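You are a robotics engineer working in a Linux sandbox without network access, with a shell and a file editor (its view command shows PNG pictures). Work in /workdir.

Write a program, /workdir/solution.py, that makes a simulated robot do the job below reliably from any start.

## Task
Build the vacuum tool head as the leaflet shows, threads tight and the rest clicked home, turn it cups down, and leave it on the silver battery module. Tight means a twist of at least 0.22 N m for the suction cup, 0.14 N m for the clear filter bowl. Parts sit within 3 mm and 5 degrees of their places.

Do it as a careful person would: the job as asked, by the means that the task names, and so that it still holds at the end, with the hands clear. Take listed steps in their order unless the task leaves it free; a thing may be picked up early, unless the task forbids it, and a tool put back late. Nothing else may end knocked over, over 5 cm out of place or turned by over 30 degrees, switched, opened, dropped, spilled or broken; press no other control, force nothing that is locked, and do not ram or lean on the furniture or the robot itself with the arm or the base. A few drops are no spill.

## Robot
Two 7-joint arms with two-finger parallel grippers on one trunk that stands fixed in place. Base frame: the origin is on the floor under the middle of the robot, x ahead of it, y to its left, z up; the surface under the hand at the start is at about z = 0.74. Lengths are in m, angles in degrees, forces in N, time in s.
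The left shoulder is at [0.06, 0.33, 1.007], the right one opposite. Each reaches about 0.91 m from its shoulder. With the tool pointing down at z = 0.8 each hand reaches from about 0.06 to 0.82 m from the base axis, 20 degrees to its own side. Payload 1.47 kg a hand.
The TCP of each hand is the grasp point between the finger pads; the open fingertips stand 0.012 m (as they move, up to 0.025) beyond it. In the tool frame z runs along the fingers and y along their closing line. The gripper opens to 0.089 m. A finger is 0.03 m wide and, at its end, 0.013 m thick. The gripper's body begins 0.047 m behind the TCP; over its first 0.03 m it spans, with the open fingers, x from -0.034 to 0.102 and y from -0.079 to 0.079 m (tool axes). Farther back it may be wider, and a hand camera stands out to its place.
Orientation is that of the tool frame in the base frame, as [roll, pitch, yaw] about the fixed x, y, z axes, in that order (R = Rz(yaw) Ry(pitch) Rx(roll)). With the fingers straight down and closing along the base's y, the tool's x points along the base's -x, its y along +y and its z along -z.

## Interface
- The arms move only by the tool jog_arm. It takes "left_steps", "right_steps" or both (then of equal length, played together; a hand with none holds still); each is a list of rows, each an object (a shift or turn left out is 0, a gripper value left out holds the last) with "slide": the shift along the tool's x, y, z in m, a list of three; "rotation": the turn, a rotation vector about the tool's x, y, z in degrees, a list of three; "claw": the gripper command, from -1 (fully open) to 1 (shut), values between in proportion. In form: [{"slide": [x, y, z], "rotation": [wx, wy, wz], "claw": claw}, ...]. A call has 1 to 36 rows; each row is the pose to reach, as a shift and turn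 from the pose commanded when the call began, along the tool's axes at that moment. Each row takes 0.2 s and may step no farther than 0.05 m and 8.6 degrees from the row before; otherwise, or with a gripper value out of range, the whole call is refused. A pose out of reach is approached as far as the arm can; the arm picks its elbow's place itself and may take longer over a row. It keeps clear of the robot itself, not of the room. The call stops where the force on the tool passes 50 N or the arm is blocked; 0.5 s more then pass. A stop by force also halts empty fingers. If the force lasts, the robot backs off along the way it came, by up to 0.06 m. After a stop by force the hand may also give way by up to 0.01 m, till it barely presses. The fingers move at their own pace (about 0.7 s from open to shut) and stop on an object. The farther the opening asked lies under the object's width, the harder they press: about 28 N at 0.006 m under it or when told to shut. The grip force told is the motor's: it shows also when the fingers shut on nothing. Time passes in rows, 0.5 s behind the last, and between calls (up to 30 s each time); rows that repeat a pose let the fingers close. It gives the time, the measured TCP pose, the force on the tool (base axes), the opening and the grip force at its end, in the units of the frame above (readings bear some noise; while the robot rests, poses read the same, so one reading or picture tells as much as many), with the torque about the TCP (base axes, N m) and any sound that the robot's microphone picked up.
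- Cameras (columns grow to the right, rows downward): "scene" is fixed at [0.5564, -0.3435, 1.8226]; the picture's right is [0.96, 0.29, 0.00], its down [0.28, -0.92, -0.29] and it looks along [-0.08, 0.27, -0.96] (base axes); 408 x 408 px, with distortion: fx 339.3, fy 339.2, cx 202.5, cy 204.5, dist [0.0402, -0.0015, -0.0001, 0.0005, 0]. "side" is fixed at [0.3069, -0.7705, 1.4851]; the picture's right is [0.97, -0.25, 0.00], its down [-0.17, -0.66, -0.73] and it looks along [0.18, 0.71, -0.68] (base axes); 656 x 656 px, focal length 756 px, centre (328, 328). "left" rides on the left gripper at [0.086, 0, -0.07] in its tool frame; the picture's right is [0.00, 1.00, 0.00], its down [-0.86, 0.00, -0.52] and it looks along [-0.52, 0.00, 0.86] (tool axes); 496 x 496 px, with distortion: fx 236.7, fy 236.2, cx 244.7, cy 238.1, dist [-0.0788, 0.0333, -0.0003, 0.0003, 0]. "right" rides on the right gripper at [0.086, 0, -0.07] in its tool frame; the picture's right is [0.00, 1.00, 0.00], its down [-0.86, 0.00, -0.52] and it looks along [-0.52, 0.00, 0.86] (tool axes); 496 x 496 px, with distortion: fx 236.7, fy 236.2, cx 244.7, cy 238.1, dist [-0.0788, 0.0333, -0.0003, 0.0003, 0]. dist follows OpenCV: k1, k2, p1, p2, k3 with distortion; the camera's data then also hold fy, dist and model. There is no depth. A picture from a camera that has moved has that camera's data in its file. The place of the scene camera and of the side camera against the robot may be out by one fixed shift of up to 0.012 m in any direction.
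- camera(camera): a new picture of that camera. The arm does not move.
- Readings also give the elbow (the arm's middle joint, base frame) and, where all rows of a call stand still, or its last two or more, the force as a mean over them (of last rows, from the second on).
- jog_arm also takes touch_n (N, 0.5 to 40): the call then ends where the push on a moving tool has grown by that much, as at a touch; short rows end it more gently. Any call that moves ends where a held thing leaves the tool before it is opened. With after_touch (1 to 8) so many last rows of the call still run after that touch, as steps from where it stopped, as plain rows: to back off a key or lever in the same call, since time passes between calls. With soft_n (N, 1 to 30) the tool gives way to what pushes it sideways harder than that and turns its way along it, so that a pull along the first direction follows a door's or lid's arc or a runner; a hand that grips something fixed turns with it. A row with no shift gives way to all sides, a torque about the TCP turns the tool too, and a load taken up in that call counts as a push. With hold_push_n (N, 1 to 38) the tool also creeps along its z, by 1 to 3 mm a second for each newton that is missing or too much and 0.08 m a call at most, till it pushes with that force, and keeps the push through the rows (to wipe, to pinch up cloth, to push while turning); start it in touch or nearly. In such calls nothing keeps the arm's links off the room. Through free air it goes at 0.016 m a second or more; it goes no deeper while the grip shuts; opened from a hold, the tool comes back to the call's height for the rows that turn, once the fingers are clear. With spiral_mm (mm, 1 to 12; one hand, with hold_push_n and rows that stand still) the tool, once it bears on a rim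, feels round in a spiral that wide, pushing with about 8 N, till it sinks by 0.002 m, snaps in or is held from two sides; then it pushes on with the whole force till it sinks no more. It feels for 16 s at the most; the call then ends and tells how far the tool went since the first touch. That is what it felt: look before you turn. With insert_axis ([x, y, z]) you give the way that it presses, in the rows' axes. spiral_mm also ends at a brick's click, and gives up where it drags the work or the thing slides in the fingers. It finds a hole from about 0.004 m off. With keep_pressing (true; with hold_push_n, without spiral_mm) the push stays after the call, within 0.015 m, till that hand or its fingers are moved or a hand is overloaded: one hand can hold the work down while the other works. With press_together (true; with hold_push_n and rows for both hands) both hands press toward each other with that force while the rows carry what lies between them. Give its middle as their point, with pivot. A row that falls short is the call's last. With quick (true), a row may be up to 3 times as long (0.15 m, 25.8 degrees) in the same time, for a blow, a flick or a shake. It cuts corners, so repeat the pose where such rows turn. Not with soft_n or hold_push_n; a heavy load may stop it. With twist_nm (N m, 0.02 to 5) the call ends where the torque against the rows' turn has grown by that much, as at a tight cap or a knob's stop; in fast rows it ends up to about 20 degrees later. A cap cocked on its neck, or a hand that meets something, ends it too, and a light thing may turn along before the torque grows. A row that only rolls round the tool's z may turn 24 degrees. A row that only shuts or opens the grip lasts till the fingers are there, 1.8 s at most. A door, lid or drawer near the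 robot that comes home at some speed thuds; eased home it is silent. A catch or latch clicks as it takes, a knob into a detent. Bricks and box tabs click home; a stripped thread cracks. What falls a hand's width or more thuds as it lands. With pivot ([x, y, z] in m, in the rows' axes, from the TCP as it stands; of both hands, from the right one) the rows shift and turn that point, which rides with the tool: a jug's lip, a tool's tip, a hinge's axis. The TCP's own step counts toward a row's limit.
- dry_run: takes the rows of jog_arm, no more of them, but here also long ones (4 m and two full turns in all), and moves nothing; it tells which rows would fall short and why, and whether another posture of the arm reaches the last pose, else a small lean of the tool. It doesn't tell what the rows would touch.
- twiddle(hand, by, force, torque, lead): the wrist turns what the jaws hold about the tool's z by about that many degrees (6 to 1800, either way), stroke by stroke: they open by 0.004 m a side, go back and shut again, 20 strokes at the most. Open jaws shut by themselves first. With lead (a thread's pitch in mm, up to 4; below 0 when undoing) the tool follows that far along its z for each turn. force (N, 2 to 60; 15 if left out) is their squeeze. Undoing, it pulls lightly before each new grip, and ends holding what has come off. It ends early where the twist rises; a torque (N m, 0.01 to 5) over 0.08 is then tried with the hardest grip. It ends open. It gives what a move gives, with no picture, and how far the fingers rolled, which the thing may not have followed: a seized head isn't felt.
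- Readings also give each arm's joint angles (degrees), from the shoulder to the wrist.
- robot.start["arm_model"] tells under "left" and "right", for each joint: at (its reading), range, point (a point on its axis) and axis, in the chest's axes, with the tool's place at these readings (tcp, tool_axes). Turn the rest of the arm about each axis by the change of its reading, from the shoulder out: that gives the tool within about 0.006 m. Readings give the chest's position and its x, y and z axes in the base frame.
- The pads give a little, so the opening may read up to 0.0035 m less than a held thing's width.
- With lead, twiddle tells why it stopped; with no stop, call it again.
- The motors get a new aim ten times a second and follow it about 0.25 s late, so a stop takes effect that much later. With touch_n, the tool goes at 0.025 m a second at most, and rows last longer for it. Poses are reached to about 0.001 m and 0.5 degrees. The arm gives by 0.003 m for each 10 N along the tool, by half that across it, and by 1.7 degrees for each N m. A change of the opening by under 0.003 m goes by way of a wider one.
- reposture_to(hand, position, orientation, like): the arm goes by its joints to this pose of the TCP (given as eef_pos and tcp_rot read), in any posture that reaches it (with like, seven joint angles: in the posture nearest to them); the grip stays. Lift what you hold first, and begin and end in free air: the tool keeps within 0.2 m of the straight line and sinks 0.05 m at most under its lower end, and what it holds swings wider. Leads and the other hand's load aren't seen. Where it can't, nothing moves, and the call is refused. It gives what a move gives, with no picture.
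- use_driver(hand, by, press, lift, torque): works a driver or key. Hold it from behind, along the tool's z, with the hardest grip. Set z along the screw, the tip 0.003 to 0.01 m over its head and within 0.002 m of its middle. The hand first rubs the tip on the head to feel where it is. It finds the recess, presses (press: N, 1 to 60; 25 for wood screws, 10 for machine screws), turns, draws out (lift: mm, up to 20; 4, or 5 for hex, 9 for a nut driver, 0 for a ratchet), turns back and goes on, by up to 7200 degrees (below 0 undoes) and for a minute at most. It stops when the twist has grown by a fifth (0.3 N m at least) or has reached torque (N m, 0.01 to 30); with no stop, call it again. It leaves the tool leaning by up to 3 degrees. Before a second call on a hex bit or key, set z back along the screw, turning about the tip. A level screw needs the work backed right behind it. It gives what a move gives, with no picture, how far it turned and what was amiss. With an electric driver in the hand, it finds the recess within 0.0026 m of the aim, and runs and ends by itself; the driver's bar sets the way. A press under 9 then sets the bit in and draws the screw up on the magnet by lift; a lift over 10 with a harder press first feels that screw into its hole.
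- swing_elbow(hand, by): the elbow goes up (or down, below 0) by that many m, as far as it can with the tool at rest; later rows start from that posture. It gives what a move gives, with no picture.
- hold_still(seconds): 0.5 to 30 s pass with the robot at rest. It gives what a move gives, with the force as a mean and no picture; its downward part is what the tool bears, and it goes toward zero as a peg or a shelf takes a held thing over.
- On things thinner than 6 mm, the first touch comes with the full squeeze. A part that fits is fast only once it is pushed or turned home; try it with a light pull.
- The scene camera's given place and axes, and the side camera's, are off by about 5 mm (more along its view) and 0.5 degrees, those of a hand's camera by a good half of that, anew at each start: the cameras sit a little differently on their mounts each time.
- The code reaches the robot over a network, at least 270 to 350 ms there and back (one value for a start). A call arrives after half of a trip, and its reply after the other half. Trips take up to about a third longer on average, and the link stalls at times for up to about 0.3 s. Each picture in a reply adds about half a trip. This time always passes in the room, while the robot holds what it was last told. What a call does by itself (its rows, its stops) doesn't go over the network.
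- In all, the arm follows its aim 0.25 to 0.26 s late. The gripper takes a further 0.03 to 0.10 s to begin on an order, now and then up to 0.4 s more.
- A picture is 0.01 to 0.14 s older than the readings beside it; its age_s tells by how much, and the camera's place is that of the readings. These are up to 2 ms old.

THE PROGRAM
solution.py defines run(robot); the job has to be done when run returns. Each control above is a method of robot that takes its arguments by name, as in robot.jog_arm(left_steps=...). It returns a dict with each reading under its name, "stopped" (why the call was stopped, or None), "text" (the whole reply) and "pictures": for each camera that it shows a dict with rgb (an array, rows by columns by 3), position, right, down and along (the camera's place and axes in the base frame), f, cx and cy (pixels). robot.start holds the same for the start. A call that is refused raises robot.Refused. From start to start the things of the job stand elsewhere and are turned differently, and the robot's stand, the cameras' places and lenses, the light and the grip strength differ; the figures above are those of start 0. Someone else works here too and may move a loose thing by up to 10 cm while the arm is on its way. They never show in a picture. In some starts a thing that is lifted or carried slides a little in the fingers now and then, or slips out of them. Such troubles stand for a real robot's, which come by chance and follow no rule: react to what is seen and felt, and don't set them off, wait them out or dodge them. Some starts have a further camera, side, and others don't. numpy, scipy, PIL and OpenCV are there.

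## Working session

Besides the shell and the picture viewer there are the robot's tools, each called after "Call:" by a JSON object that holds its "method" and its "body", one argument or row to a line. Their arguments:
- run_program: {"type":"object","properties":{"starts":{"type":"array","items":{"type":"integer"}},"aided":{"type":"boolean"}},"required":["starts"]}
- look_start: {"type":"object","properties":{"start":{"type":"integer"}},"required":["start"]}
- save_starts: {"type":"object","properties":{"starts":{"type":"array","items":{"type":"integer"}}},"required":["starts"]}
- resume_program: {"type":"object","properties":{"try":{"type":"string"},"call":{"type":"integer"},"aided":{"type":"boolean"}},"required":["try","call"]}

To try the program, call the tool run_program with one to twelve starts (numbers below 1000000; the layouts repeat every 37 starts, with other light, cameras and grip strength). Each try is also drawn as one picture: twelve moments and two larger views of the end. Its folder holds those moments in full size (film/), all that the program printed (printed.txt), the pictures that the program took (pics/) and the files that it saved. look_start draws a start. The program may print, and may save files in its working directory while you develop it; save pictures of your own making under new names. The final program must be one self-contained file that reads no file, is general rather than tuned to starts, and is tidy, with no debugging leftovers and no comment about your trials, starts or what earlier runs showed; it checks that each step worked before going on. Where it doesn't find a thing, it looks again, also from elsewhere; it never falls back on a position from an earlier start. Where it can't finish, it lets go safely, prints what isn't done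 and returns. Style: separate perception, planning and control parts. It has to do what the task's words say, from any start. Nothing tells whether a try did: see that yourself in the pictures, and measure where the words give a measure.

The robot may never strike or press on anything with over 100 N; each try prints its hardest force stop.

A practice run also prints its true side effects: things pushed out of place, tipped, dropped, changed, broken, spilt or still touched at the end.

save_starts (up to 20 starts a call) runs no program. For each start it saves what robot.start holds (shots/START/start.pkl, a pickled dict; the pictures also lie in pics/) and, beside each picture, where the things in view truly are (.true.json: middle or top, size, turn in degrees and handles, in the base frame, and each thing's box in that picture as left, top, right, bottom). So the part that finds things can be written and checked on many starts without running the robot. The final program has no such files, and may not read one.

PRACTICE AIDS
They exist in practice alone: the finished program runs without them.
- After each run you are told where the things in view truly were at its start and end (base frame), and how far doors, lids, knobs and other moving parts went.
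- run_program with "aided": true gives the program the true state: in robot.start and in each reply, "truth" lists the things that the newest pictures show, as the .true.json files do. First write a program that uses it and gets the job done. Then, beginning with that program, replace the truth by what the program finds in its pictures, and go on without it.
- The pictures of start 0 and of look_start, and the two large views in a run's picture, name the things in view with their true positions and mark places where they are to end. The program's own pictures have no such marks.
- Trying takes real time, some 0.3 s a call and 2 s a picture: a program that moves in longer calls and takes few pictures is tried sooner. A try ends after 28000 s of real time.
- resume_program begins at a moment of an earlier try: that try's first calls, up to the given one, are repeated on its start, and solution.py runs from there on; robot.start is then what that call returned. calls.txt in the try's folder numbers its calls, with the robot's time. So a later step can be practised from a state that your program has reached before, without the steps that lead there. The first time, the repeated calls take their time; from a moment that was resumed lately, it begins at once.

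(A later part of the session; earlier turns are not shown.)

```bash
cd /workdir && cat src/g_job.py
```

```text
# ======================================================================================
# The job
# ======================================================================================

TORQUE_MARGIN = 1.6
TRIES, MOST_STEPS = 6, 50
# Places from which the bench is looked over, as (x, y, tilt) for the right and the left hand; the sets take turns.
OUTLOOKS = [([(0.47, -0.33, 25), (0.6, -0.1, 25)],
             [(0.47, 0.33, 25), (0.66, 0.26, 25), (0.55, 0.07, 25)]),
            ([(0.66, -0.36, 25), (0.7, -0.08, 30), (0.35, -0.1, 0)],
             [(0.34, 0.2, 0), (0.55, 0.5, 25), (0.7, 0.12, 30)])]


class Job:
    def __init__(self, robot):
        self.link = Link(robot)
        self.right, self.left = self.hands = Hand(self.link, "right"), Hand(self.link, "left")
        self.scene = Scene()
        self.grip = None
        self.outlooks = cycle(OUTLOOKS)
        self.latest, self.failed = None, []     # the approach in use, and those that ended in a setback

    def other(self, hand):
        return self.right if hand is self.left else self.left

    def choose(self, ways):
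        """The cheapest way that the arm can go, with the other arm out of it; None if there is none."""
        ways = [way for way in ways if way.cost < np.inf]
        ways.sort(key=lambda way: way.cost + sum(way.resembles(failed) for failed in self.failed))
        for last_resort, way in product((False, True), ways[:16]):
            hand = way.hand
            self.other(hand).park()
            if hand.is_wound and (last_resort or not hand.is_gripping):
                hand.unwind()
            if hand.reaches(way.pose):
                self.latest = way
                return way
            note('unreachable', hand.name, way.pose.p * 1000, way.pose.R[:, 2], tool_yaw(way.pose))  # DEV
        return None

    # ---------------------------------------------------------------- looking

    def wide_views(self):
        views = []
        for hand, outlooks in zip(self.hands, next(self.outlooks)):
            self.other(hand).park()
            for x, y, tilt in outlooks:
                place = np.array([x, y, BENCH_Z + 0.31])
                hand.travel(tool_pose(place, heading(place - hand.shoulder), tilt), FULL_OPENING)
                views.append(hand.look())
        return views

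    def views_around(self, point, hand=None):
        """Three views of a point from close by."""
        hand = hand or min(self.hands, key=lambda hand: apart(hand.shoulder, point) + 0.2 * apart(hand.pose.p, point))
        self.other(hand).park()
        outward, views = heading(point - hand.shoulder), []
        for swing, tilt in ((-85, 0), (0, 25), (85, 0)):
            pose = tool_pose((*point[:2], TRAVEL_Z), outward + swing, tilt)
            pose = pose.shifted(-turn("z", outward + swing)[:, 0] * 0.025)
            shifts = sorted(np.arange(-0.4, 0.2, 0.01), key=abs)
            poses = [pose.shifted(turn("z", outward)[:, 0] * shift) for shift in shifts]
            pose = next((pose for pose in poses if in_reach(hand.shoulder, pose, 0.025)), hand.parking)
            hand.travel(pose, FULL_OPENING)
            views.append(hand.look())
        return views

    def survey(self):
        """Finds everything, and learns from the frame how each hand camera sits."""
        scene = self.scene
        for hand in self.hands:
            hand.unwind()
        wide = self.wide_views()
        frame = search_frame(wide, scene.assembly_at)
        if frame is None:
            raise Setback("the frame is not to be seen")
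        for hand in self.hands[::-1]:
            hand.mount.pose = Pose()
            far = min((view for view in wide if view.mount is hand.mount), key=lambda view: apart(view.pose.p, frame.p))
            fit = calibrate(self.views_around(frame.p, hand) + [far], scene.assembly_at, frame)
            note('calibrated', hand.name, hand.mount.pose.p * 1000, fit.pose.p * 1000, fit.pose.yaw, fit.support)  # DEV
            if fit.support < 0.65:
                raise Setback("the frame is not where it was")
            frame = fit.pose
        scene.frame, scene.module = frame, search_module(wide)
        if scene.module is None:
            raise Setback("the module is not to be seen")
        scene.bench = Bench(wide)
        scene.leaflet = search_leaflet(wide, scene.bench.bare, scene.fixtures)
        scene.update_parts(wide)
        scene.search_fallen(wide, 0.55)

    def inspect(self):
        """Looks from three sides whether all that was fitted is still on the frame; gives the views."""
        scene = self.scene
        views = self.views_around(scene.frame.p)
        scene.find_frame(views)
        scene.check_seats(views)
        return views

    def look_again(self):
        """Finds the frame and all loose parts anew, wherever and however they have come to rest."""
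        scene = self.scene
        wide = self.wide_views()
        scene.find_frame(wide)
        if scene.cups_down:
            return
        close = self.inspect()
        scene.parts = []
        scene.update_parts(wide)
        scene.search_fallen(wide, 0.65)
        if scene.missing_kinds:
            if scene.next_seat.kind in scene.missing_kinds:
                scene.check_next_seat(close)
            scene.search_fallen(close, 0.5)
            scene.search_fallen(wide, 0.45)

    # ---------------------------------------------------------------- moving loose parts

    def sight(self, pick):
        """Goes to just above the part and finds its exact pose, from other sides if it does not show well there."""
        scene, hand, part = self.scene, pick.hand, pick.part
        hand.travel(pick.pose.shifted(UP * HOVER), pick.opening)
        view = hand.look()
        seen = scene.finder([view], part.ground, part).pinpoint(part)
        note('seen', (seen.pose.p - part.pose.p)[:2] * 1000, '%.2f' % seen.score)  # DEV
        scene.update_parts([view])
        if part not in scene.parts:
            raise Setback(f"the {part.kind.name} is not where it was")
        if seen.score > 0.4:
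            return seen.pose
        seen = scene.examine(part, self.views_around(part.middle, hand))
        if apart(seen.middle, part.middle) > 0.01 or seen.pose.R[:, 2] @ part.pose.R[:, 2] < 0.97:
            raise Setback(f"the {part.kind.name} has moved")
        hand.travel(pick.pose.shifted(UP * HOVER), pick.opening)
        return part.pose.shifted((seen.middle - part.middle) * [1, 1, 0])

    def take(self, pick):
        """Shuts the fingers on a part."""
        scene, hand, part = self.scene, pick.hand, pick.part
        note('TAKE', part.kind.name, hand.name, part.pose.p * 1000, 'yaw %.0f z %s cost %.2f' % (tool_yaw(pick.pose), pick.pose.R[:, 2], pick.cost))  # DEV
        moved = self.sight(pick) @ part.pose.inverse()
        if clearance(hand, moved @ pick.pose, pick.opening, scene.obstacles(but=part)) < -BRUSH - MM:
            raise Setback(f"something is in the way of the {part.kind.name}")
        hand.descend(moved @ pick.pose, 0.04)
        hand.grasp(pick.width)
        held = hand.pose.inverse() @ moved @ pick.footing
        held.p[1] = 0
        scene.parts.remove(part)
        self.grip = Grip(hand, part.kind, pick.width, held, pick.footing.inverse() @ part.pose)

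    def bring(self, goal):
        """Carries the held part to a tool pose."""
        self.grip.hand.travel(goal, lowered=lambda route: skimming(route, self.grip, self.scene.obstacles()))
        self.grip.check()

    def release(self):
        hand, width, self.grip = self.grip.hand, self.grip.width, None
        hand.set_opening(width + RELEASE_PLAY)
        hand.rise()

    def set_down(self, near, takers):
        """Puts the held part on a free spot from which one of the takers can go on with it."""
        scene, grip = self.scene, self.grip
        hand, obstacles = grip.hand, scene.obstacles()

        def suits(part):
            if part.upright:
                return any(in_reach(taker.shoulder, grasp_pose(part.kind, part.pose.p, 0), 0.03) for taker in takers)
            return any(pick.cost < 2.3 for taker in takers for pick in righting_picks(part, taker, obstacles))

        for spot in free_spots(scene.bench, obstacles, near, 0.07 if grip.stance.R[2, 2] > 0.95 else 0.12):
            poses = [grip.tool_at(spot, yaw) for yaw in yaws_at(hand, spot)[::3]]
            poses = [pose for pose in poses if in_reach(hand.shoulder, pose) and suits(grip.part_at(pose))]
            way = self.choose(approaches(hand, poses, grip.width + RELEASE_PLAY, obstacles, 0.007))
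            if way:
                note('SET DOWN', spot * 1000, 'yaw %.0f z %s cost %.2f' % (tool_yaw(way.pose), way.pose.R[:, 2], way.cost))  # DEV
                self.bring(way.pose.shifted(UP * HOVER))
                hand.feel_to(way.pose.shifted(-UP * 0.005), force=3)
                grip.check()
                note('down at %.1f' % grip.height)  # DEV
                if grip.height < 15:
                    scene.parts.append(grip.part_at(hand.pose.shifted(-UP * grip.height * MM)))
                    self.release()
                    return scene.parts[-1]
        raise Setback(f"there is no room to put the {grip.kind.name} down")

    def stand_up(self, part):
        """Gets a fallen part upright, if need be by way of a roomier place or of its side."""
        scene = self.scene
        for _ in range(TRIES):
            part = scene.replace(part, scene.examine(part, self.views_around(part.middle)))
            if part.upright:
                return
            obstacles = scene.obstacles(but=part)
            pick = (self.choose(pick for hand in self.hands for pick in righting_picks(part, hand, obstacles))
                    or self.choose(pick for hand in self.hands for pick in shifting_picks(part, hand, obstacles)))
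            if pick is None:
                raise Setback(f"the fingers cannot get at the fallen {part.kind.name}")
            self.take(pick)
            part = self.set_down(part.middle, self.hands)
        raise Setback(f"the {part.kind.name} does not stay upright")

    def choose_pick(self, parts, hands, tilts):
        return self.choose(pick for part, hand in product(parts, hands)
                           for pick in upright_picks(part, hand, self.scene.obstacles(but=part), tilts))

    def fetch(self, seat):
        """Gets a part for the seat into a hand that reaches the seat, held from straight above."""
        scene, kind = self.scene, seat.kind
        if not scene.loose(kind):
            raise Setback(f"no {kind.name} is to be seen")
        for part in list(scene.parts):
            in_the_way, unsure = part.ground is ON_PLATE and not part.upright, part.kind is kind and part.score < 0.6
            if (in_the_way or unsure) and part in scene.parts:
                self.stand_up(part)
        if not any(part.upright for part in scene.loose(kind)):
            self.stand_up(scene.loose(kind)[0])
        over_seat = grasp_pose(kind, scene.frame(seat.point(seat.mouth)), 0)
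        takers = [hand for hand in self.hands if in_reach(hand.shoulder, over_seat, 0.015)]
        takers = takers or [max(self.hands, key=lambda hand: spare_reach(hand.shoulder, over_seat))]
        parts = [part for part in scene.loose(kind) if part.upright]
        parts = [part for part in parts if part.ground is ON_PLATE] or parts
        pick = self.choose_pick(parts, takers, [0])
        if pick is None:
            relay = self.choose_pick(parts, self.hands, [0, 15, 25, 35, 45])
            if relay is not None:
                self.take(relay)
                pick = self.choose_pick([self.set_down((relay.part.pose.p + scene.frame.p) / 2, takers)], takers, [0])
        if pick is None:
            raise Setback(f"the {kind.name} cannot be reached")
        self.take(pick)

    # ---------------------------------------------------------------- fitting parts

    def refit_grip(self, view):
        """Measures how the part sits in the fingers now."""
        grip = self.grip
        fit = fit_in_hand(view, grip.kind, grip.held)
        change = grip.held.change_to(fit.pose)
        note('in hand', change[:3] * 1000, 'tilt %.1f' % np.degrees(change[4]), '%.2f' % fit.support, fit.count)  # DEV
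        if fit.support < 0.45:
            raise Setback(f"the {grip.kind.name} sits askew in the fingers")
        if np.linalg.norm(change[:3]) > 1.5 * MM:
            grip.held = Pose(fit.pose.p, grip.held.R)

    def tool_over(self, seat, height, yaw):
        return self.grip.tool_at(self.scene.frame(seat.point(height)), yaw)

    def lower_into(self, seat, yaw):
        """Lines the held part up with its seat and feels its way down till it rests there."""
        grip, hand, rest = self.grip, self.grip.hand, seat.home + seat.thread

        def is_down(tolerance):
            grip.check()
            return grip.height < rest + tolerance or "snap" in self.link.sounds

        for _ in range(3):
            self.bring(self.tool_over(seat, max(seat.mouth + SLIDE / MM + 4, 62), yaw))
            view = hand.look()
            self.refit_grip(view)
            self.scene.track_frame(view, [grip.part_at(hand.pose).body])
            self.hook(seat, 'hover')  # DEV
            hand.settle(self.tool_over(seat, seat.mouth + 4, yaw))
            self.hook(seat, 'mouth')  # DEV
            self.link.sounds, before = "", np.inf
            while not is_down(1.5) and grip.height < before - 1:
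                before = grip.height
                hand.feel_to(self.tool_over(seat, rest - 4, yaw), force=3, step=0.002)
            note('rests at %.1f of %.1f' % (grip.height, rest), self.link.sounds)  # DEV
            tolerance = min(4, 0.6 * (seat.mouth - rest))
            if not is_down(tolerance):
                hand.play([Pose()] * 3, hold_push_n=6, spiral_mm=3)
                note('spiral to %.1f' % grip.height, hand.read('wrist_force'), self.link.sounds)  # DEV
            if is_down(tolerance):
                return
        raise Setback(f"the {seat.kind.name} does not go in")

    def hook(self, *what): pass  # DEV
    def is_fast(self, hand):
        """Tries what the hand holds with a light pull."""
        slack = hand.aim.shifted(UP * hand.push() / 2 * MM)
        for lift in (1.6, 3.5):
            hand.move(slack.shifted(UP * lift * MM))
            pull = -hand.push()
            note('pull %.1f at %.1f' % (pull, lift))  # DEV
            if pull > 1.4:
                break
        hand.move(slack)
        return pull > 1.4

    def click_home(self):
        hand = self.grip.hand
        for _ in range(3):
            if "snap" in self.link.sounds:
                return
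            hand.feel_to(hand.aim.shifted(-UP * 0.006), force=7, step=0.001)
            note('pressed to %.1f' % self.grip.height, self.link.sounds)  # DEV
        if "snap" not in self.link.sounds and not self.is_fast(hand):
            raise Setback(f"the {self.grip.kind.name} does not click home")

    def push_on(self, seat):
        """Puts the held part on its seat, where it rests or clicks home; gives the height of its foot."""
< truncated lines 304-326 >
...'stroke', angle, 'height %.1f' % self.grip.height)  # DEV
            self.grip.check()
            if self.is_fast(hand):
                return rest - kind.pitch / MM * count * angle / 360
        raise Setback(f"the thread of the {kind.name} has not caught")

    def confirm(self, seat):
        """Looks whether the seat's part is where it should be, and again from other sides if it does not seem so."""
        scene = self.scene
        for hand in self.hands:
            if apart(hand.pose.p, scene.frame(seat.point(0))) < 0.03:
                view = hand.look()
                scene.track_frame(view, [self.other(hand).body], pivot=seat.point(0))
                if scene.is_seated(seat, [view]):
                    return True
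        return scene.is_seated(seat, self.views_around(scene.frame.p))

    def fit_part(self, seat):
        """Gets a part onto the seat: resting, clicked home, or with its thread started."""
        self.fetch(seat)
        if apart(self.grip.pose.p, self.scene.frame(seat.point(0))) < 0.004 and self.is_fast(self.grip.hand):
            seat.height = float(np.clip(self.grip.height - 1.5, seat.home, seat.home + seat.thread))
        else:
            seat.height = self.start_thread(seat) if seat.thread else self.push_on(seat)
        self.release()
        if not self.confirm(seat):
            seat.height = None
            raise Setback(f"the {seat.kind.name} does not sit in its place")

    # ---------------------------------------------------------------- tightening

    def close_on(self, hand, grasp, opening):
        """Brings the open fingers around something on the frame, looking at the frame on the way."""
        scene = self.scene
        on_frame = scene.frame.inverse()(grasp.p)
        hand.travel(grasp.shifted(UP * max(HOVER, BENCH_Z + 0.135 - grasp.p[2])), opening)
        scene.track_frame(hand.look(), [self.other(hand).body])
        hand.descend(Pose(scene.frame(on_frame), grasp.R), max(0.035, BENCH_Z + 0.13 - grasp.p[2]))

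    def screw_down(self, seat, way, **pressing):
        """Runs the part down stroke by stroke, then turns it slowly till the wrist feels its torque."""
        hand, kind, arc = way.hand, seat.kind, way.arc[0] - way.arc[1]
        start, first_height, lead = hand.aim, seat.height, kind.pitch / MM / 360
        snug, slips = False, 0
        for _ in range(45):
            hand.grasp(kind.width)
            to_go = (seat.height - seat.home) / lead
            if snug and slips > 1:
                stopped = hand.wrench(kind.torque * (1 + TORQUE_MARGIN) / 2, kind.pitch)
            elif snug:
                stopped = hand.roll(min(arc, 45), 1.5, kind.pitch, twist_nm=kind.torque * TORQUE_MARGIN, **pressing)
            else:
                stopped = hand.roll(arc, 22 if to_go > arc + 450 else 5, kind.pitch, twist_nm=0.1, **pressing)
            turned = wrap(tool_yaw(start) - tool_yaw(hand.pose) - 150) + 150
            note('stroke %.0f to go %.0f snug %s stopped %s' % (turned, to_go, snug, bool(stopped)), hand.read('wrist_force'), hand.read('wrist_torque'), 'z %.1f' % (hand.pose.p[2] * 1000), self.link.sounds.strip())  # DEV
            seat.height = max(seat.home, seat.height - turned * lead)
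            hand.set_opening(kind.width + RELEASE_PLAY)
            if stopped and "torque" not in stopped:
                raise Setback(f"the hand was stopped while it turned the {kind.name}")
            if stopped and snug:
                if to_go > 270:
                    raise Setback(f"the {kind.name} jams on its thread")
                seat.height = seat.home
                return
            slips += snug and to_go < 270
            snug = bool(stopped)
            hand.wind_back(start.shifted(UP * (seat.height - first_height) * MM), turned)
        raise Setback(f"the {kind.name} does not get tight")

    def tighten_alone(self, seat):
        """Tightens a part near the frame's middle; the hand's own push keeps the frame from turning."""
        way = self.choose(lone_strokes(self.scene.on_seat(seat), self.hands, self.scene.obstacles()))
        if way is None:
            raise Setback(f"there is no room to turn the {seat.kind.name}")
        note('TIGHTEN', seat.kind.name, way.hand.name, way.arc)  # DEV
        self.close_on(way.hand, way.pose, seat.kind.width + RELEASE_PLAY)
        self.screw_down(seat, way, hold_push_n=9)
        way.hand.rise()

    def tighten_held(self, seat):
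        """Tightens a part while the other hand holds the frame by a cup at its far end."""
        scene = self.scene
        anchors = [scene.on_seat(other) for other in scene.seats if other.kind is CUP and other.at[0] != seat.at[0]]
        hold = self.choose(holds(scene.on_seat(seat), anchors, self.hands, scene.obstacles()))
        if hold is None:
            raise Setback(f"the hands cannot both get at the frame to tighten the {seat.kind.name}")
        holder, turner, planned = hold.hand, hold.stroke.hand, scene.frame
        note('TIGHTEN', seat.kind.name, seat.at, turner.name, hold.stroke.arc, hold.pose.p * 1000, tool_yaw(hold.pose), hold.pose.R[:, 2], hold.cost)  # DEV
        self.close_on(holder, hold.pose, CUP.width + PICK_PLAY)
        holder.grasp(CUP.width)
        grasp = Pose((scene.frame @ planned.inverse())(hold.stroke.pose.p), hold.stroke.pose.R)
        self.close_on(turner, grasp, seat.kind.width + RELEASE_PLAY)
        self.screw_down(seat, hold.stroke)
        holder.set_opening(CUP.width + PICK_PLAY)
        turner.rise()
        holder.rise()

    def tighten(self, seat):
        if seat.kind is CUP:
            self.tighten_held(seat)
        else:
            self.tighten_alone(seat)
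        if not self.confirm(seat):
            raise Setback(f"the {seat.kind.name} is not fully down")
        seat.tight = True

    # ---------------------------------------------------------------- turning the head over

    def lift_by_bowl(self, height):
        """Takes the head by its bowl, closing along the frame so that its weight cannot swing it."""
        scene, hand = self.scene, self.left
        bowl = scene.on_seat(scene.seat_of(BOWL))
        for each in self.hands:
            each.unwind()
        self.close_on(hand, grasp_pose(BOWL, bowl.pose.p, wrap(2 * scene.frame.yaw + 180) / 2), BOWL.width + 0.008)
        hand.grasp(BOWL.width)
        self.grip = Grip(hand, HEAD_BY_BOWL, BOWL.width, hand.pose.inverse() @ scene.frame)
        hand.carry(hand.aim.shifted(UP * height))

    def bring_frame_near(self):
        """Moves the frame closer if a stud is at the very end of the arms' reach."""
        scene = self.scene
        if not self.grip and stud_reach(scene.frame, self.hands) > 0.02:
            return
        loose = [part.body for part in scene.parts]
        place = handier_place(scene.frame, self.hands, scene.bench, loose + [Body(MODULE, scene.module)])
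        note('SHIFT FRAME', scene.frame.p, place and place.p)  # DEV
        if place is not None:
            if not self.grip:
                self.lift_by_bowl(0.015)
            self.stand_head(place, 0.015)
            scene.track_frame(self.left.look())

    def close_on_flange(self, hand, frame, yaw):
        """Looks at the head's top side, feels for the hoses beside the flange, and shuts the fingers there."""
        def facing(depth):
            return frame @ Pose(UP * depth, turn("z", yaw))

        fit = fit_head([hand.look()], frame)
        note('head', frame.change_to(fit.pose) * [1000, 1000, 1000, 57.3, 57.3, 57.3], '%.2f' % fit.support, fit.count)  # DEV
        if fit.support < 0.45:
            raise Setback("the head's flange is not where it should be")
        frame = fit.pose
        hand.carry(facing(-0.05))
        touched = hand.feel_to(facing(0), force=3, step=0.002)
        note('touched', touched, (frame.inverse() @ hand.pose).p * 1000)  # DEV
        if frame.inverse()(hand.pose.p)[2] < -0.016:
            raise Setback("the fingers met something at the flange")
        hand.move(hand.aim @ Pose(-UP * 0.005))
        hand.grasp(FLANGE.width)
        self.grip = Grip(hand, FLANGE, FLANGE.width, hand.pose.inverse() @ frame)

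    def hand_over(self):
        """Turns the head on its side in front of the robot, where the right hand takes it by its flange."""
        giver, taker, grip = self.left, self.right, self.grip
        upright = tool_pose(handover_point(self.scene.bench), 0)
        sideways = Pose(upright.p, turn("x", -90) @ upright.R)
        if giver.pose.R[2, 2] < -0.9:
            giver.carry(upright.shifted(-upright.R @ grip.held.p * [1, 1, 0]))
        giver.carry(sideways.shifted(-sideways.R @ grip.held.p))
        grip.check()
        facing = Pose(grip.pose.p, turn("x", 90) @ upright.R)
        taker.carry(facing @ Pose(-UP * 0.12), FLANGE.width + 0.022)
        self.hook(None, 'sideways')  # DEV
        grip.check()
        self.close_on_flange(taker, grip.pose, 180 * round((grip.pose.inverse() @ facing).yaw / 180 - 0.5) + 90)
        giver.withdraw()
        giver.park()
        taker.carry(upright)

    def lift_by_flange(self):
        """Takes the head where it stands cups down."""
        scene = self.scene
        poses = [scene.frame @ Pose(-UP * 0.12, turn("z", yaw)) for yaw in (90, -90)]
        way = (self.choose(approaches(self.right, poses, FULL_OPENING, scene.obstacles()))
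               or self.choose(approaches(self.left, poses, FULL_OPENING, scene.obstacles())))
        if way is None:
            raise Setback("the head cannot be reached")
        way.hand.travel(way.pose, FLANGE.width + 0.022)
        self.close_on_flange(way.hand, scene.frame, (scene.frame.inverse() @ way.pose).yaw)
        way.hand.carry(Pose((*way.hand.aim.p[:2], HANDOVER_Z), way.hand.aim.R))

    def stand_head(self, frame, over=0.03):
        """Carries the head to over a pose of its frame, lowers it till it touches, and lets go."""
        grip, hand = self.grip, self.grip.hand
        resting = frame @ grip.held.inverse()
        hand.carry(Pose((*resting.p[:2], max(resting.p[2] + over, hand.aim.p[2])), resting.R))
        grip.check()
        touched = hand.feel_to(resting.shifted(-UP * 0.02), force=5, step=0.002)
        grip.check()
        note('stood', touched, (hand.pose.p - resting.p) * 1000)  # DEV
        if not touched or hand.pose.p[2] > resting.p[2] + 0.02:
            raise Setback("the head has not come to stand")
        self.scene.frame, self.grip = frame, None
        hand.set_opening(grip.width + 0.008)
        hand.carry(hand.aim.shifted(UP * 0.1))

    def cups_down_at(self, foot):
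        """The pose of the frame when the held head stands on a point, lined up with the module."""
        yaw = self.grip.pose.yaw + wrap(2 * (self.scene.module.yaw - self.grip.pose.yaw)) / 2
        return Pose(foot + UP * HEAD_HEIGHT, turn("z", yaw)) @ TURNED_OVER

    def deliver(self):
        """Turns the head cups down and stands it on the module, going on from wherever it is."""
        scene = self.scene
        if not self.grip:
            if scene.cups_down:
                self.lift_by_flange()
            else:
                self.inspect()
                if scene.next_seat:
                    raise Setback(f"the {scene.next_seat.kind.name} is no longer on the frame")
                self.lift_by_bowl(0.12)
            self.hook(None, 'lifted')  # DEV
        if self.grip.kind is HEAD_BY_BOWL:
            self.hand_over()
        hand, on_bench = self.grip.hand, np.r_[handover_point(scene.bench)[:2], BENCH_Z]
        self.hook(None, 'turned')  # DEV
        self.stand_head(self.cups_down_at(scene.module(UP * MODULE_HEIGHT) if hand is self.right else on_bench))
        fit = fit_head([hand.look()], scene.frame)
        note('stands', scene.frame.change_to(fit.pose) * [1000, 1000, 1000, 57.3, 57.3, 57.3], '%.2f' % fit.support, fit.count)  # DEV
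        if fit.support < 0.5:
            raise Setback("the head does not stand where it was put")
        scene.frame = fit.pose

    # ---------------------------------------------------------------- the sequence

    def undone(self):
        """What is left to do, in words."""
        seats = self.scene.seats
        left = [f"fit the {seat.kind.name} at {seat.at}" for seat in seats if not seat.height]
        left += [f"tighten the {seat.kind.name} at {seat.at}" for seat in seats if seat.thread and not seat.tight]
        if left or self.grip or not self.scene.delivered:
            left.append("stand the head on the module")
        return left

    def advance(self):
        """Does the first step that is not yet done."""
        scene = self.scene
        if not scene.bench:
            self.survey()
        elif not scene.due_seat:
            self.deliver()
        else:
            if scene.seat_of(BOWL).tight:
                self.bring_frame_near()
            (self.tighten if scene.due_seat.height else self.fit_part)(scene.due_seat)

    def clear_hands(self):
        """Gets the empty hands clear, and puts down a loose part that is still held."""
        if self.grip and not self.grip.is_kept:
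            self.grip = None
        for hand in self.hands:
            if not (self.grip and self.grip.hand is hand):
                hand.withdraw()
        if self.grip and self.grip.kind in KINDS:
            self.set_down(self.scene.frame.p, [self.grip.hand])

    def do(self):
        """Works step by step; after a setback, clears the hands and looks again before going on."""
        setbacks = 0
        for _ in range(MOST_STEPS):
            try:
                if setbacks:
                    self.clear_hands()
                    if self.scene.bench and not self.grip:
                        self.look_again()
                if not self.undone():
                    return
                self.advance()
                self.failed, setbacks = [], 0
            except Setback as setback:
                note('SETBACK', setback); tr(self.link.robot, '', fallen=True)  # DEV
                self.failed += [self.latest] if self.latest else []
                setbacks += 1
                if setbacks == TRIES:
                    raise
                print(f"Trying again, as {setback}.")

    def leave(self):
        """Puts down whatever is held and takes the hands away."""
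        self.clear_hands()
        if self.grip:
            on_module = self.scene.module(UP * MODULE_HEIGHT)
            self.stand_head(self.scene.frame if self.grip.kind is HEAD_BY_BOWL else self.cups_down_at(on_module))
        for hand in self.hands:
            hand.park()


def run(robot):
    job = Job(robot)
    for stage in (job.do, job.leave):
        try:
            stage()
        except Setback as reason:
            print(f"Giving up, as {reason}.")
    undone = job.undone()
    print(f"Not done: {'; '.join(undone)}." if undone else "The head is built and stands on the module.")
```

```bash
cd /workdir && cat src/a_geometry.py src/b_models.py
```

```text
"""Builds the vacuum tool head from its loose parts and sets it, cups down, on the battery module.

Sections: geometry, what the things look like, perception, planning, control, and the job itself.
Lengths are in metres and angles in degrees; model dimensions are written in millimetres.
"""
from dataclasses import dataclass, field
from functools import cached_property, lru_cache
from itertools import cycle, product

import cv2
import numpy as np
from scipy.spatial.transform import Rotation

MM = 1e-3
BENCH_Z = 0.74
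UP = np.array([0.0, 0.0, 1.0])


class Setback(Exception):
    """A step did not work out; it can be tried again after a new look."""


# ======================================================================================
# Geometry
# ======================================================================================

def turn(axis, degrees):
    return Rotation.from_euler(axis, degrees, degrees=True).as_matrix()


def heading(vector):
    return float(np.degrees(np.arctan2(vector[1], vector[0])))


def wrap(degrees):
    return (degrees + 180.0) % 360.0 - 180.0


def unit(vectors):
    return vectors / (np.linalg.norm(vectors, axis=-1, keepdims=True) + 1e-12)


def apart(a, b):
    """Horizontal distance between two points."""
    return float(np.hypot(a[0] - b[0], a[1] - b[1]))


class Pose:
    """A rigid placement: position p and rotation matrix R."""

    def __init__(self, p=(0, 0, 0), R=None):
        self.p = np.array(p, float)
        self.R = np.eye(3) if R is None else np.array(R, float)

    def __matmul__(self, other):
        return Pose(self.R @ other.p + self.p, self.R @ other.R)

    def __call__(self, points):
        return np.asarray(points, float) @ self.R.T + self.p

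    def inverse(self):
        return Pose(-self.R.T @ self.p, self.R.T)

    def shifted(self, offset):
        return Pose(self.p + offset, self.R)

    def varied(self, change):
        """This pose shifted by change[:3] and turned about its origin by the vector change[3:] (rad)."""
        return Pose(self.p + change[:3], Rotation.from_rotvec(change[3:]).as_matrix() @ self.R)

    def change_to(self, other):
        return np.r_[other.p - self.p, Rotation.from_matrix(other.R @ self.R.T).as_rotvec()]

    @property
    def yaw(self):
        return heading(self.R[:, 0])


def tool_yaw(pose):
    """The heading of the hand camera's side of a tool pose."""
    return heading(pose.R[:, 1]) + 90


def tool_pose(position, yaw, tilt=0.0):
    """Fingers down, hand camera toward yaw; a tilt swings the fingers toward the camera's side."""
    return Pose(position, turn("z", yaw) @ turn("y", -tilt) @ np.diag([1.0, -1.0, -1.0]))


class Round:
    """A cylinder or cone with its axis along z. Dimensions in millimetres."""

    def __init__(self, z0, z1, r0, r1=None, at=(0, 0), colours=(), rims=(0, 1)):
        self.z0, self.z1, self.r0 = z0 * MM, z1 * MM, r0 * MM
        self.r1 = self.r0 if r1 is None else r1 * MM
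        self.centre = np.array(at, float) * MM
        self.colours, self.rims = colours, rims
        self.slope = (self.r1 - self.r0) / (self.z1 - self.z0)

    def surface(self, angle, share):
        z = share * (self.z1 - self.z0)
        radius = self.r0 + self.slope * z
        return np.c_[self.centre[0] + radius * np.cos(angle), self.centre[1] + radius * np.sin(angle), self.z0 + z]

    @cached_property
    def corners(self):
        angle = np.tile(np.linspace(0, 2 * np.pi, 20, endpoint=False), 2)
        return self.surface(angle, np.repeat([0.0, 1.0], 20))

    def edges(self, eye, step):
        """Points on the rims and on the outline seen from eye, with the edge's direction at each."""
        points, ways = [np.zeros((0, 3))], [np.zeros((0, 3))]
        for end in self.rims:
            angle = np.linspace(0, 2 * np.pi, max(8, int(2 * np.pi * self.r1 / step)), endpoint=False)
            points.append(self.surface(angle, np.full(len(angle), float(end))))
            ways.append(np.c_[-np.sin(angle), np.cos(angle), 0 * angle])
        toward = eye[:2] - self.centre
        cosine = (self.r0 + self.slope * (eye[2] - self.z0)) / (np.hypot(*toward) + 1e-9)
        if abs(cosine) < 1:
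            count = max(1, int((self.z1 - self.z0) / step))
            angle = np.radians(heading(toward)) + np.repeat([-1, 1], count) * np.arccos(cosine)
            points.append(self.surface(angle, np.tile((np.arange(count) + 0.5) / count, 2)))
            ways.append(unit(np.c_[self.slope * np.cos(angle), self.slope * np.sin(angle), np.ones(2 * count)]))
        return np.concatenate(points), np.concatenate(ways)

    def hides(self, eye, points, margin):
        """Which sight lines from the points to the eye cross this solid, grown by the margin."""
        sight = eye - points
        rise = np.where(np.abs(sight[:, 2]) < 1e-9, 1e-9, sight[:, 2])
        ends = np.sort([(self.z0 - margin - points[:, 2]) / rise, (self.z1 + margin - points[:, 2]) / rise], axis=0)
        first, last = np.maximum(ends[0], 0), np.minimum(ends[1], 1)
        radius = self.r0 + margin + self.slope * (points[:, 2] - self.z0)
        offset = points[:, :2] - self.centre
        a = (sight[:, :2] ** 2).sum(1) - (self.slope * rise) ** 2
        b = (offset * sight[:, :2]).sum(1) - radius * self.slope * rise
        c = (offset ** 2).sum(1) - radius ** 2
        t = np.stack([first, last, np.clip(-b / np.where(a == 0, 1e-12, a), first, last)])
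        return (first < last) & ((a * t * t + 2 * b * t + c).min(0) < 0)

    def distance(self, points):
        radial = np.linalg.norm(points[:, :2] - self.centre, axis=1) - max(self.r0, self.r1)
        axial = np.maximum(self.z0 - points[:, 2], points[:, 2] - self.z1)
        return signed_length(np.c_[radial, axial])


class Block:
    """A box along the axes. Dimensions in millimetres; if outlined, its top's edges are used in fits."""

    def __init__(self, low, high, outlined=False):
        self.low, self.high = np.minimum(low, high) * MM, np.maximum(low, high) * MM
        self.outlined, self.colours = outlined, ()

    @cached_property
    def corners(self):
        return self.filled(np.inf)

    def filled(self, step):
        axes = [np.linspace(a, b, 2 + int((b - a) / step)) for a, b in zip(self.low, self.high)]
        return np.stack(np.meshgrid(*axes), -1).reshape(-1, 3)

    def edges(self, eye, step):
        points, ways = [np.zeros((0, 3))], [np.zeros((0, 3))]
        for axis in (0, 1) if self.outlined else ():
            along = np.arange(self.low[axis] + step, self.high[axis], 1.5 * step)
            for side in (self.low, self.high):
                line = np.tile([side[0], side[1], self.high[2]], (len(along), 1))
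                line[:, axis] = along
                points.append(line)
                ways.append(np.tile(np.eye(3)[axis], (len(along), 1)))
        return np.concatenate(points), np.concatenate(ways)

    def hides(self, eye, points, margin):
        sight = eye - points
        sight = np.where(np.abs(sight) < 1e-9, 1e-9, sight)
        a, b = (self.low - margin - points) / sight, (self.high + margin - points) / sight
        return np.maximum(np.minimum(a, b).max(1), 0) < np.minimum(np.maximum(a, b).min(1), 1)

    def distance(self, points):
        return signed_length(np.maximum(self.low - points, points - self.high))


def signed_length(excess):
    return np.linalg.norm(np.maximum(excess, 0), axis=1) + np.minimum(excess.max(1), 0)


@dataclass
class Body:
    """Solids at a pose."""
    solids: list
    pose: Pose

    def hides(self, eye, points, margin):
        back = self.pose.inverse()
        eye, points = back(eye), back(points)
        return np.any([solid.hides(eye, points, margin) for solid in self.solids], axis=0)

    @cached_property
    def corners(self):
        return self.pose(np.concatenate([solid.corners for solid in self.solids]))

    def distance(self, points):
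        points = self.pose.inverse()(points)
        return np.min([solid.distance(points) for solid in self.solids], axis=0)


# ======================================================================================
# What the things look like
# ======================================================================================

OTHER, BENCH, BLACK, GREY, WHITE, METAL, RED, ORANGE, YELLOW, BLUE, UNSEEN = range(11)


@dataclass(eq=False)
class Kind:
    """A kind of part, standing on z = 0 the way it goes onto the turned-over frame."""
    name: str
    colour: int         # the colour that it is found by
    solids: list
    height: float
    width: float        # where the fingers hold it
    grip: float         # height of the fingertips over its foot when it is held
    clicks: bool = False
    torque: float = 0   # the least twist of a tight thread; 0 if it is not screwed
    pitch: float = 0
    leans: tuple = (90, 180)    # how far from upright it can come to rest when it has fallen

    @property
    def radius(self):
        return max(max(solid.r0, solid.r1) for solid in self.solids)


def bore(z, radius):
    """The mouth of a bore in an end face."""
    return Round(z - 0.01, z + 0.01, radius, rims=(1,))


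FILTER = Kind("white filter", WHITE, [Round(0, 23.3, 9.2, colours=(WHITE, GREY)), bore(0, 4.4), bore(23.3, 4.4)],
              0.024, 0.018, 0.006, leans=(90,))
BOWL = Kind("clear filter bowl", BLUE,
            [Round(0, 8, 16.8, colours=(BLUE,)), Round(8, 36.6, 16.3, colours=(BLUE,), rims=(1,)), bore(0, 13)],
            0.038, 0.032, 0.014, torque=0.14, pitch=1.5 * MM)
EJECTOR = Kind("yellow ejector", YELLOW,
               [Round(0, 24.6, 9.5, colours=(YELLOW,)), Round(24.6, 34.2, 3.7)],
               0.035, 0.019, 0.008, clicks=True, leans=(90,))
SILENCER = Kind("black silencer", BLACK, [Round(0, 22.3, 8.85, colours=(BLACK,)), bore(0, 4.4)],
                0.024, 0.018, 0.006, clicks=True)
SENSOR = Kind("orange tipped sensor", ORANGE,
              [Round(0, 22.2, 7.8, rims=(0,)), Round(22.2, 34.9, 7.8, colours=(ORANGE,))],
              0.036, 0.016, 0.016, clicks=True)
SPACER = Kind("red spacer", RED, [Round(0, 39.6, 9.8, colours=(RED,)), bore(0, 5.2), bore(39.6, 5.2)],
              0.040, 0.020, 0.016, leans=(90,))
CUP = Kind("suction cup", BLACK,
           [Round(0, 13, 12.1, rims=(0,)), Round(13, 18, 13.7, 18.2, colours=(BLACK,), rims=(1,)),
            Round(18, 23.3, 18.2, 16.8, colours=(BLACK,), rims=()),
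            Round(23.3, 35.6, 16.8, 20, colours=(BLACK,), rims=(1,))],
           0.036, 0.040, 0.014, torque=0.22, pitch=1.25 * MM, leans=(73, 83, 180))
KINDS = (CUP, BOWL, SPACER, EJECTOR, SENSOR, FILTER, SILENCER)
HEAD_BY_BOWL = Kind("tool head", BLUE, BOWL.solids, BOWL.height, BOWL.width, BOWL.grip)
FLANGE = Kind("tool head", ORANGE, [Round(0, 20, 21.3, colours=(ORANGE,))], 0.02, 0.044, 0.004)

# The frame lies turned over: z = 0 is the bench and x runs from the filter's end to the ejector's.
PLATE_TOP = 27
HEAD_HEIGHT = 0.103
STUDS = [(x, y) for x in (-82, 82) for y in (-34, 34)]
RINGS = [(9, -37), (9, 37)]
FRAME = ([Block((-99.5, -48.4, 20), (99.5, 48.4, 26.4), outlined=True), Block((-68, -45, 0), (68, 45, 20)),
          Round(26.4, 32.1, 11.3, at=(-26, 0)), Round(32.1, 46.5, 3.7, at=(-26, 0)), Round(26.4, 37.8, 4.8, at=(36, 0))]
         + [Round(26.4, 37, 11.3, at=at) for at in RINGS] + [Round(26.4, 74.6, 3.8, at=at) for at in STUDS])

# The head's top side, cups down: z = 0 is the top of the rails, with the flange between them.
HEAD_TOP = [Block((-99.5, -48.4, -26.4), (99.5, 48.4, -23), outlined=True), Round(-23, -3, 21.3, rims=(1,)),
            Block((-72, -46, -20), (72, -24, 0)), Block((-72, 24, -20), (72, 46, 0))]
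TURNED_OVER = Pose(R=turn("x", 180))

MODULE_HEIGHT = 0.097
MODULE = [Block((-124.3, -74.7, 0), (124.3, 74.7, 95.8), outlined=True),
          Block((-139.2, -73.8, 0), (139.2, 73.8, 93), outlined=True), Block((-158, -92, 0), (158, 92, 30))]


@dataclass(eq=False)
class Seat:
    """A place on the frame. Heights of the part's foot, in millimetres: mouth is where it meets what
    it goes onto, home is where it ends, and a screwed part first comes to rest higher by its thread."""
    kind: Kind
    at: tuple
    mouth: float
    home: float
    thread: float = 0
    height: float = None    # where its part is now; None while the seat is empty
    tight: bool = False

    def point(self, height):
        return np.array([*self.at, height]) * MM


def leaflet_seats():
    """The seats in the leaflet's order."""
    return ([Seat(FILTER, (-26, 0), 48, 34), Seat(BOWL, (-26, 0), 58, PLATE_TOP, thread=4.6),
             Seat(EJECTOR, (36, 0), 39, PLATE_TOP), Seat(SILENCER, (36, 0), 62, 53)]
            + [Seat(SENSOR, at, 38, PLATE_TOP) for at in RINGS] + [Seat(SPACER, at, 76, PLATE_TOP) for at in STUDS]
            + [Seat(CUP, at, 76, 67, thread=5) for at in STUDS])


FULL_OPENING = 0.089
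FINGER_HALF_WIDTH = 0.015


def fingertip(opening):
    """How far the fingertips stand beyond the TCP; they swing on links 55 mm long."""
    return 0.025 - 0.055 + np.sqrt(0.055 ** 2 - (opening / 2 - 0.0085) ** 2)


def gripper_solids(opening):
    """Fingers and links, then palm, wrist and camera, in the tool frame."""
    gap, tip = opening / 2 / MM, fingertip(opening) / MM
    solids = []
    for side in (-1, 1):
        solids += [Block((-15.5, side * gap, tip - 42), (15.5, side * (gap + 13), tip)),
                   Block((-15.5, side * gap, -50), (15.5, side * (gap + 27), tip - 36))]
    span = max(gap + 35, 58)
    return solids + [Block((-20, -span, -90), (20, span, -47)), Block((-36, -48, -170), (36, 48, -47)),
                     Block((-78, -25, -170), (-36, 25, -100)), Block((64, -24, -100), (110, 24, -47)),
                     Block((-48, -48, -300), (48, 48, -170))]
```

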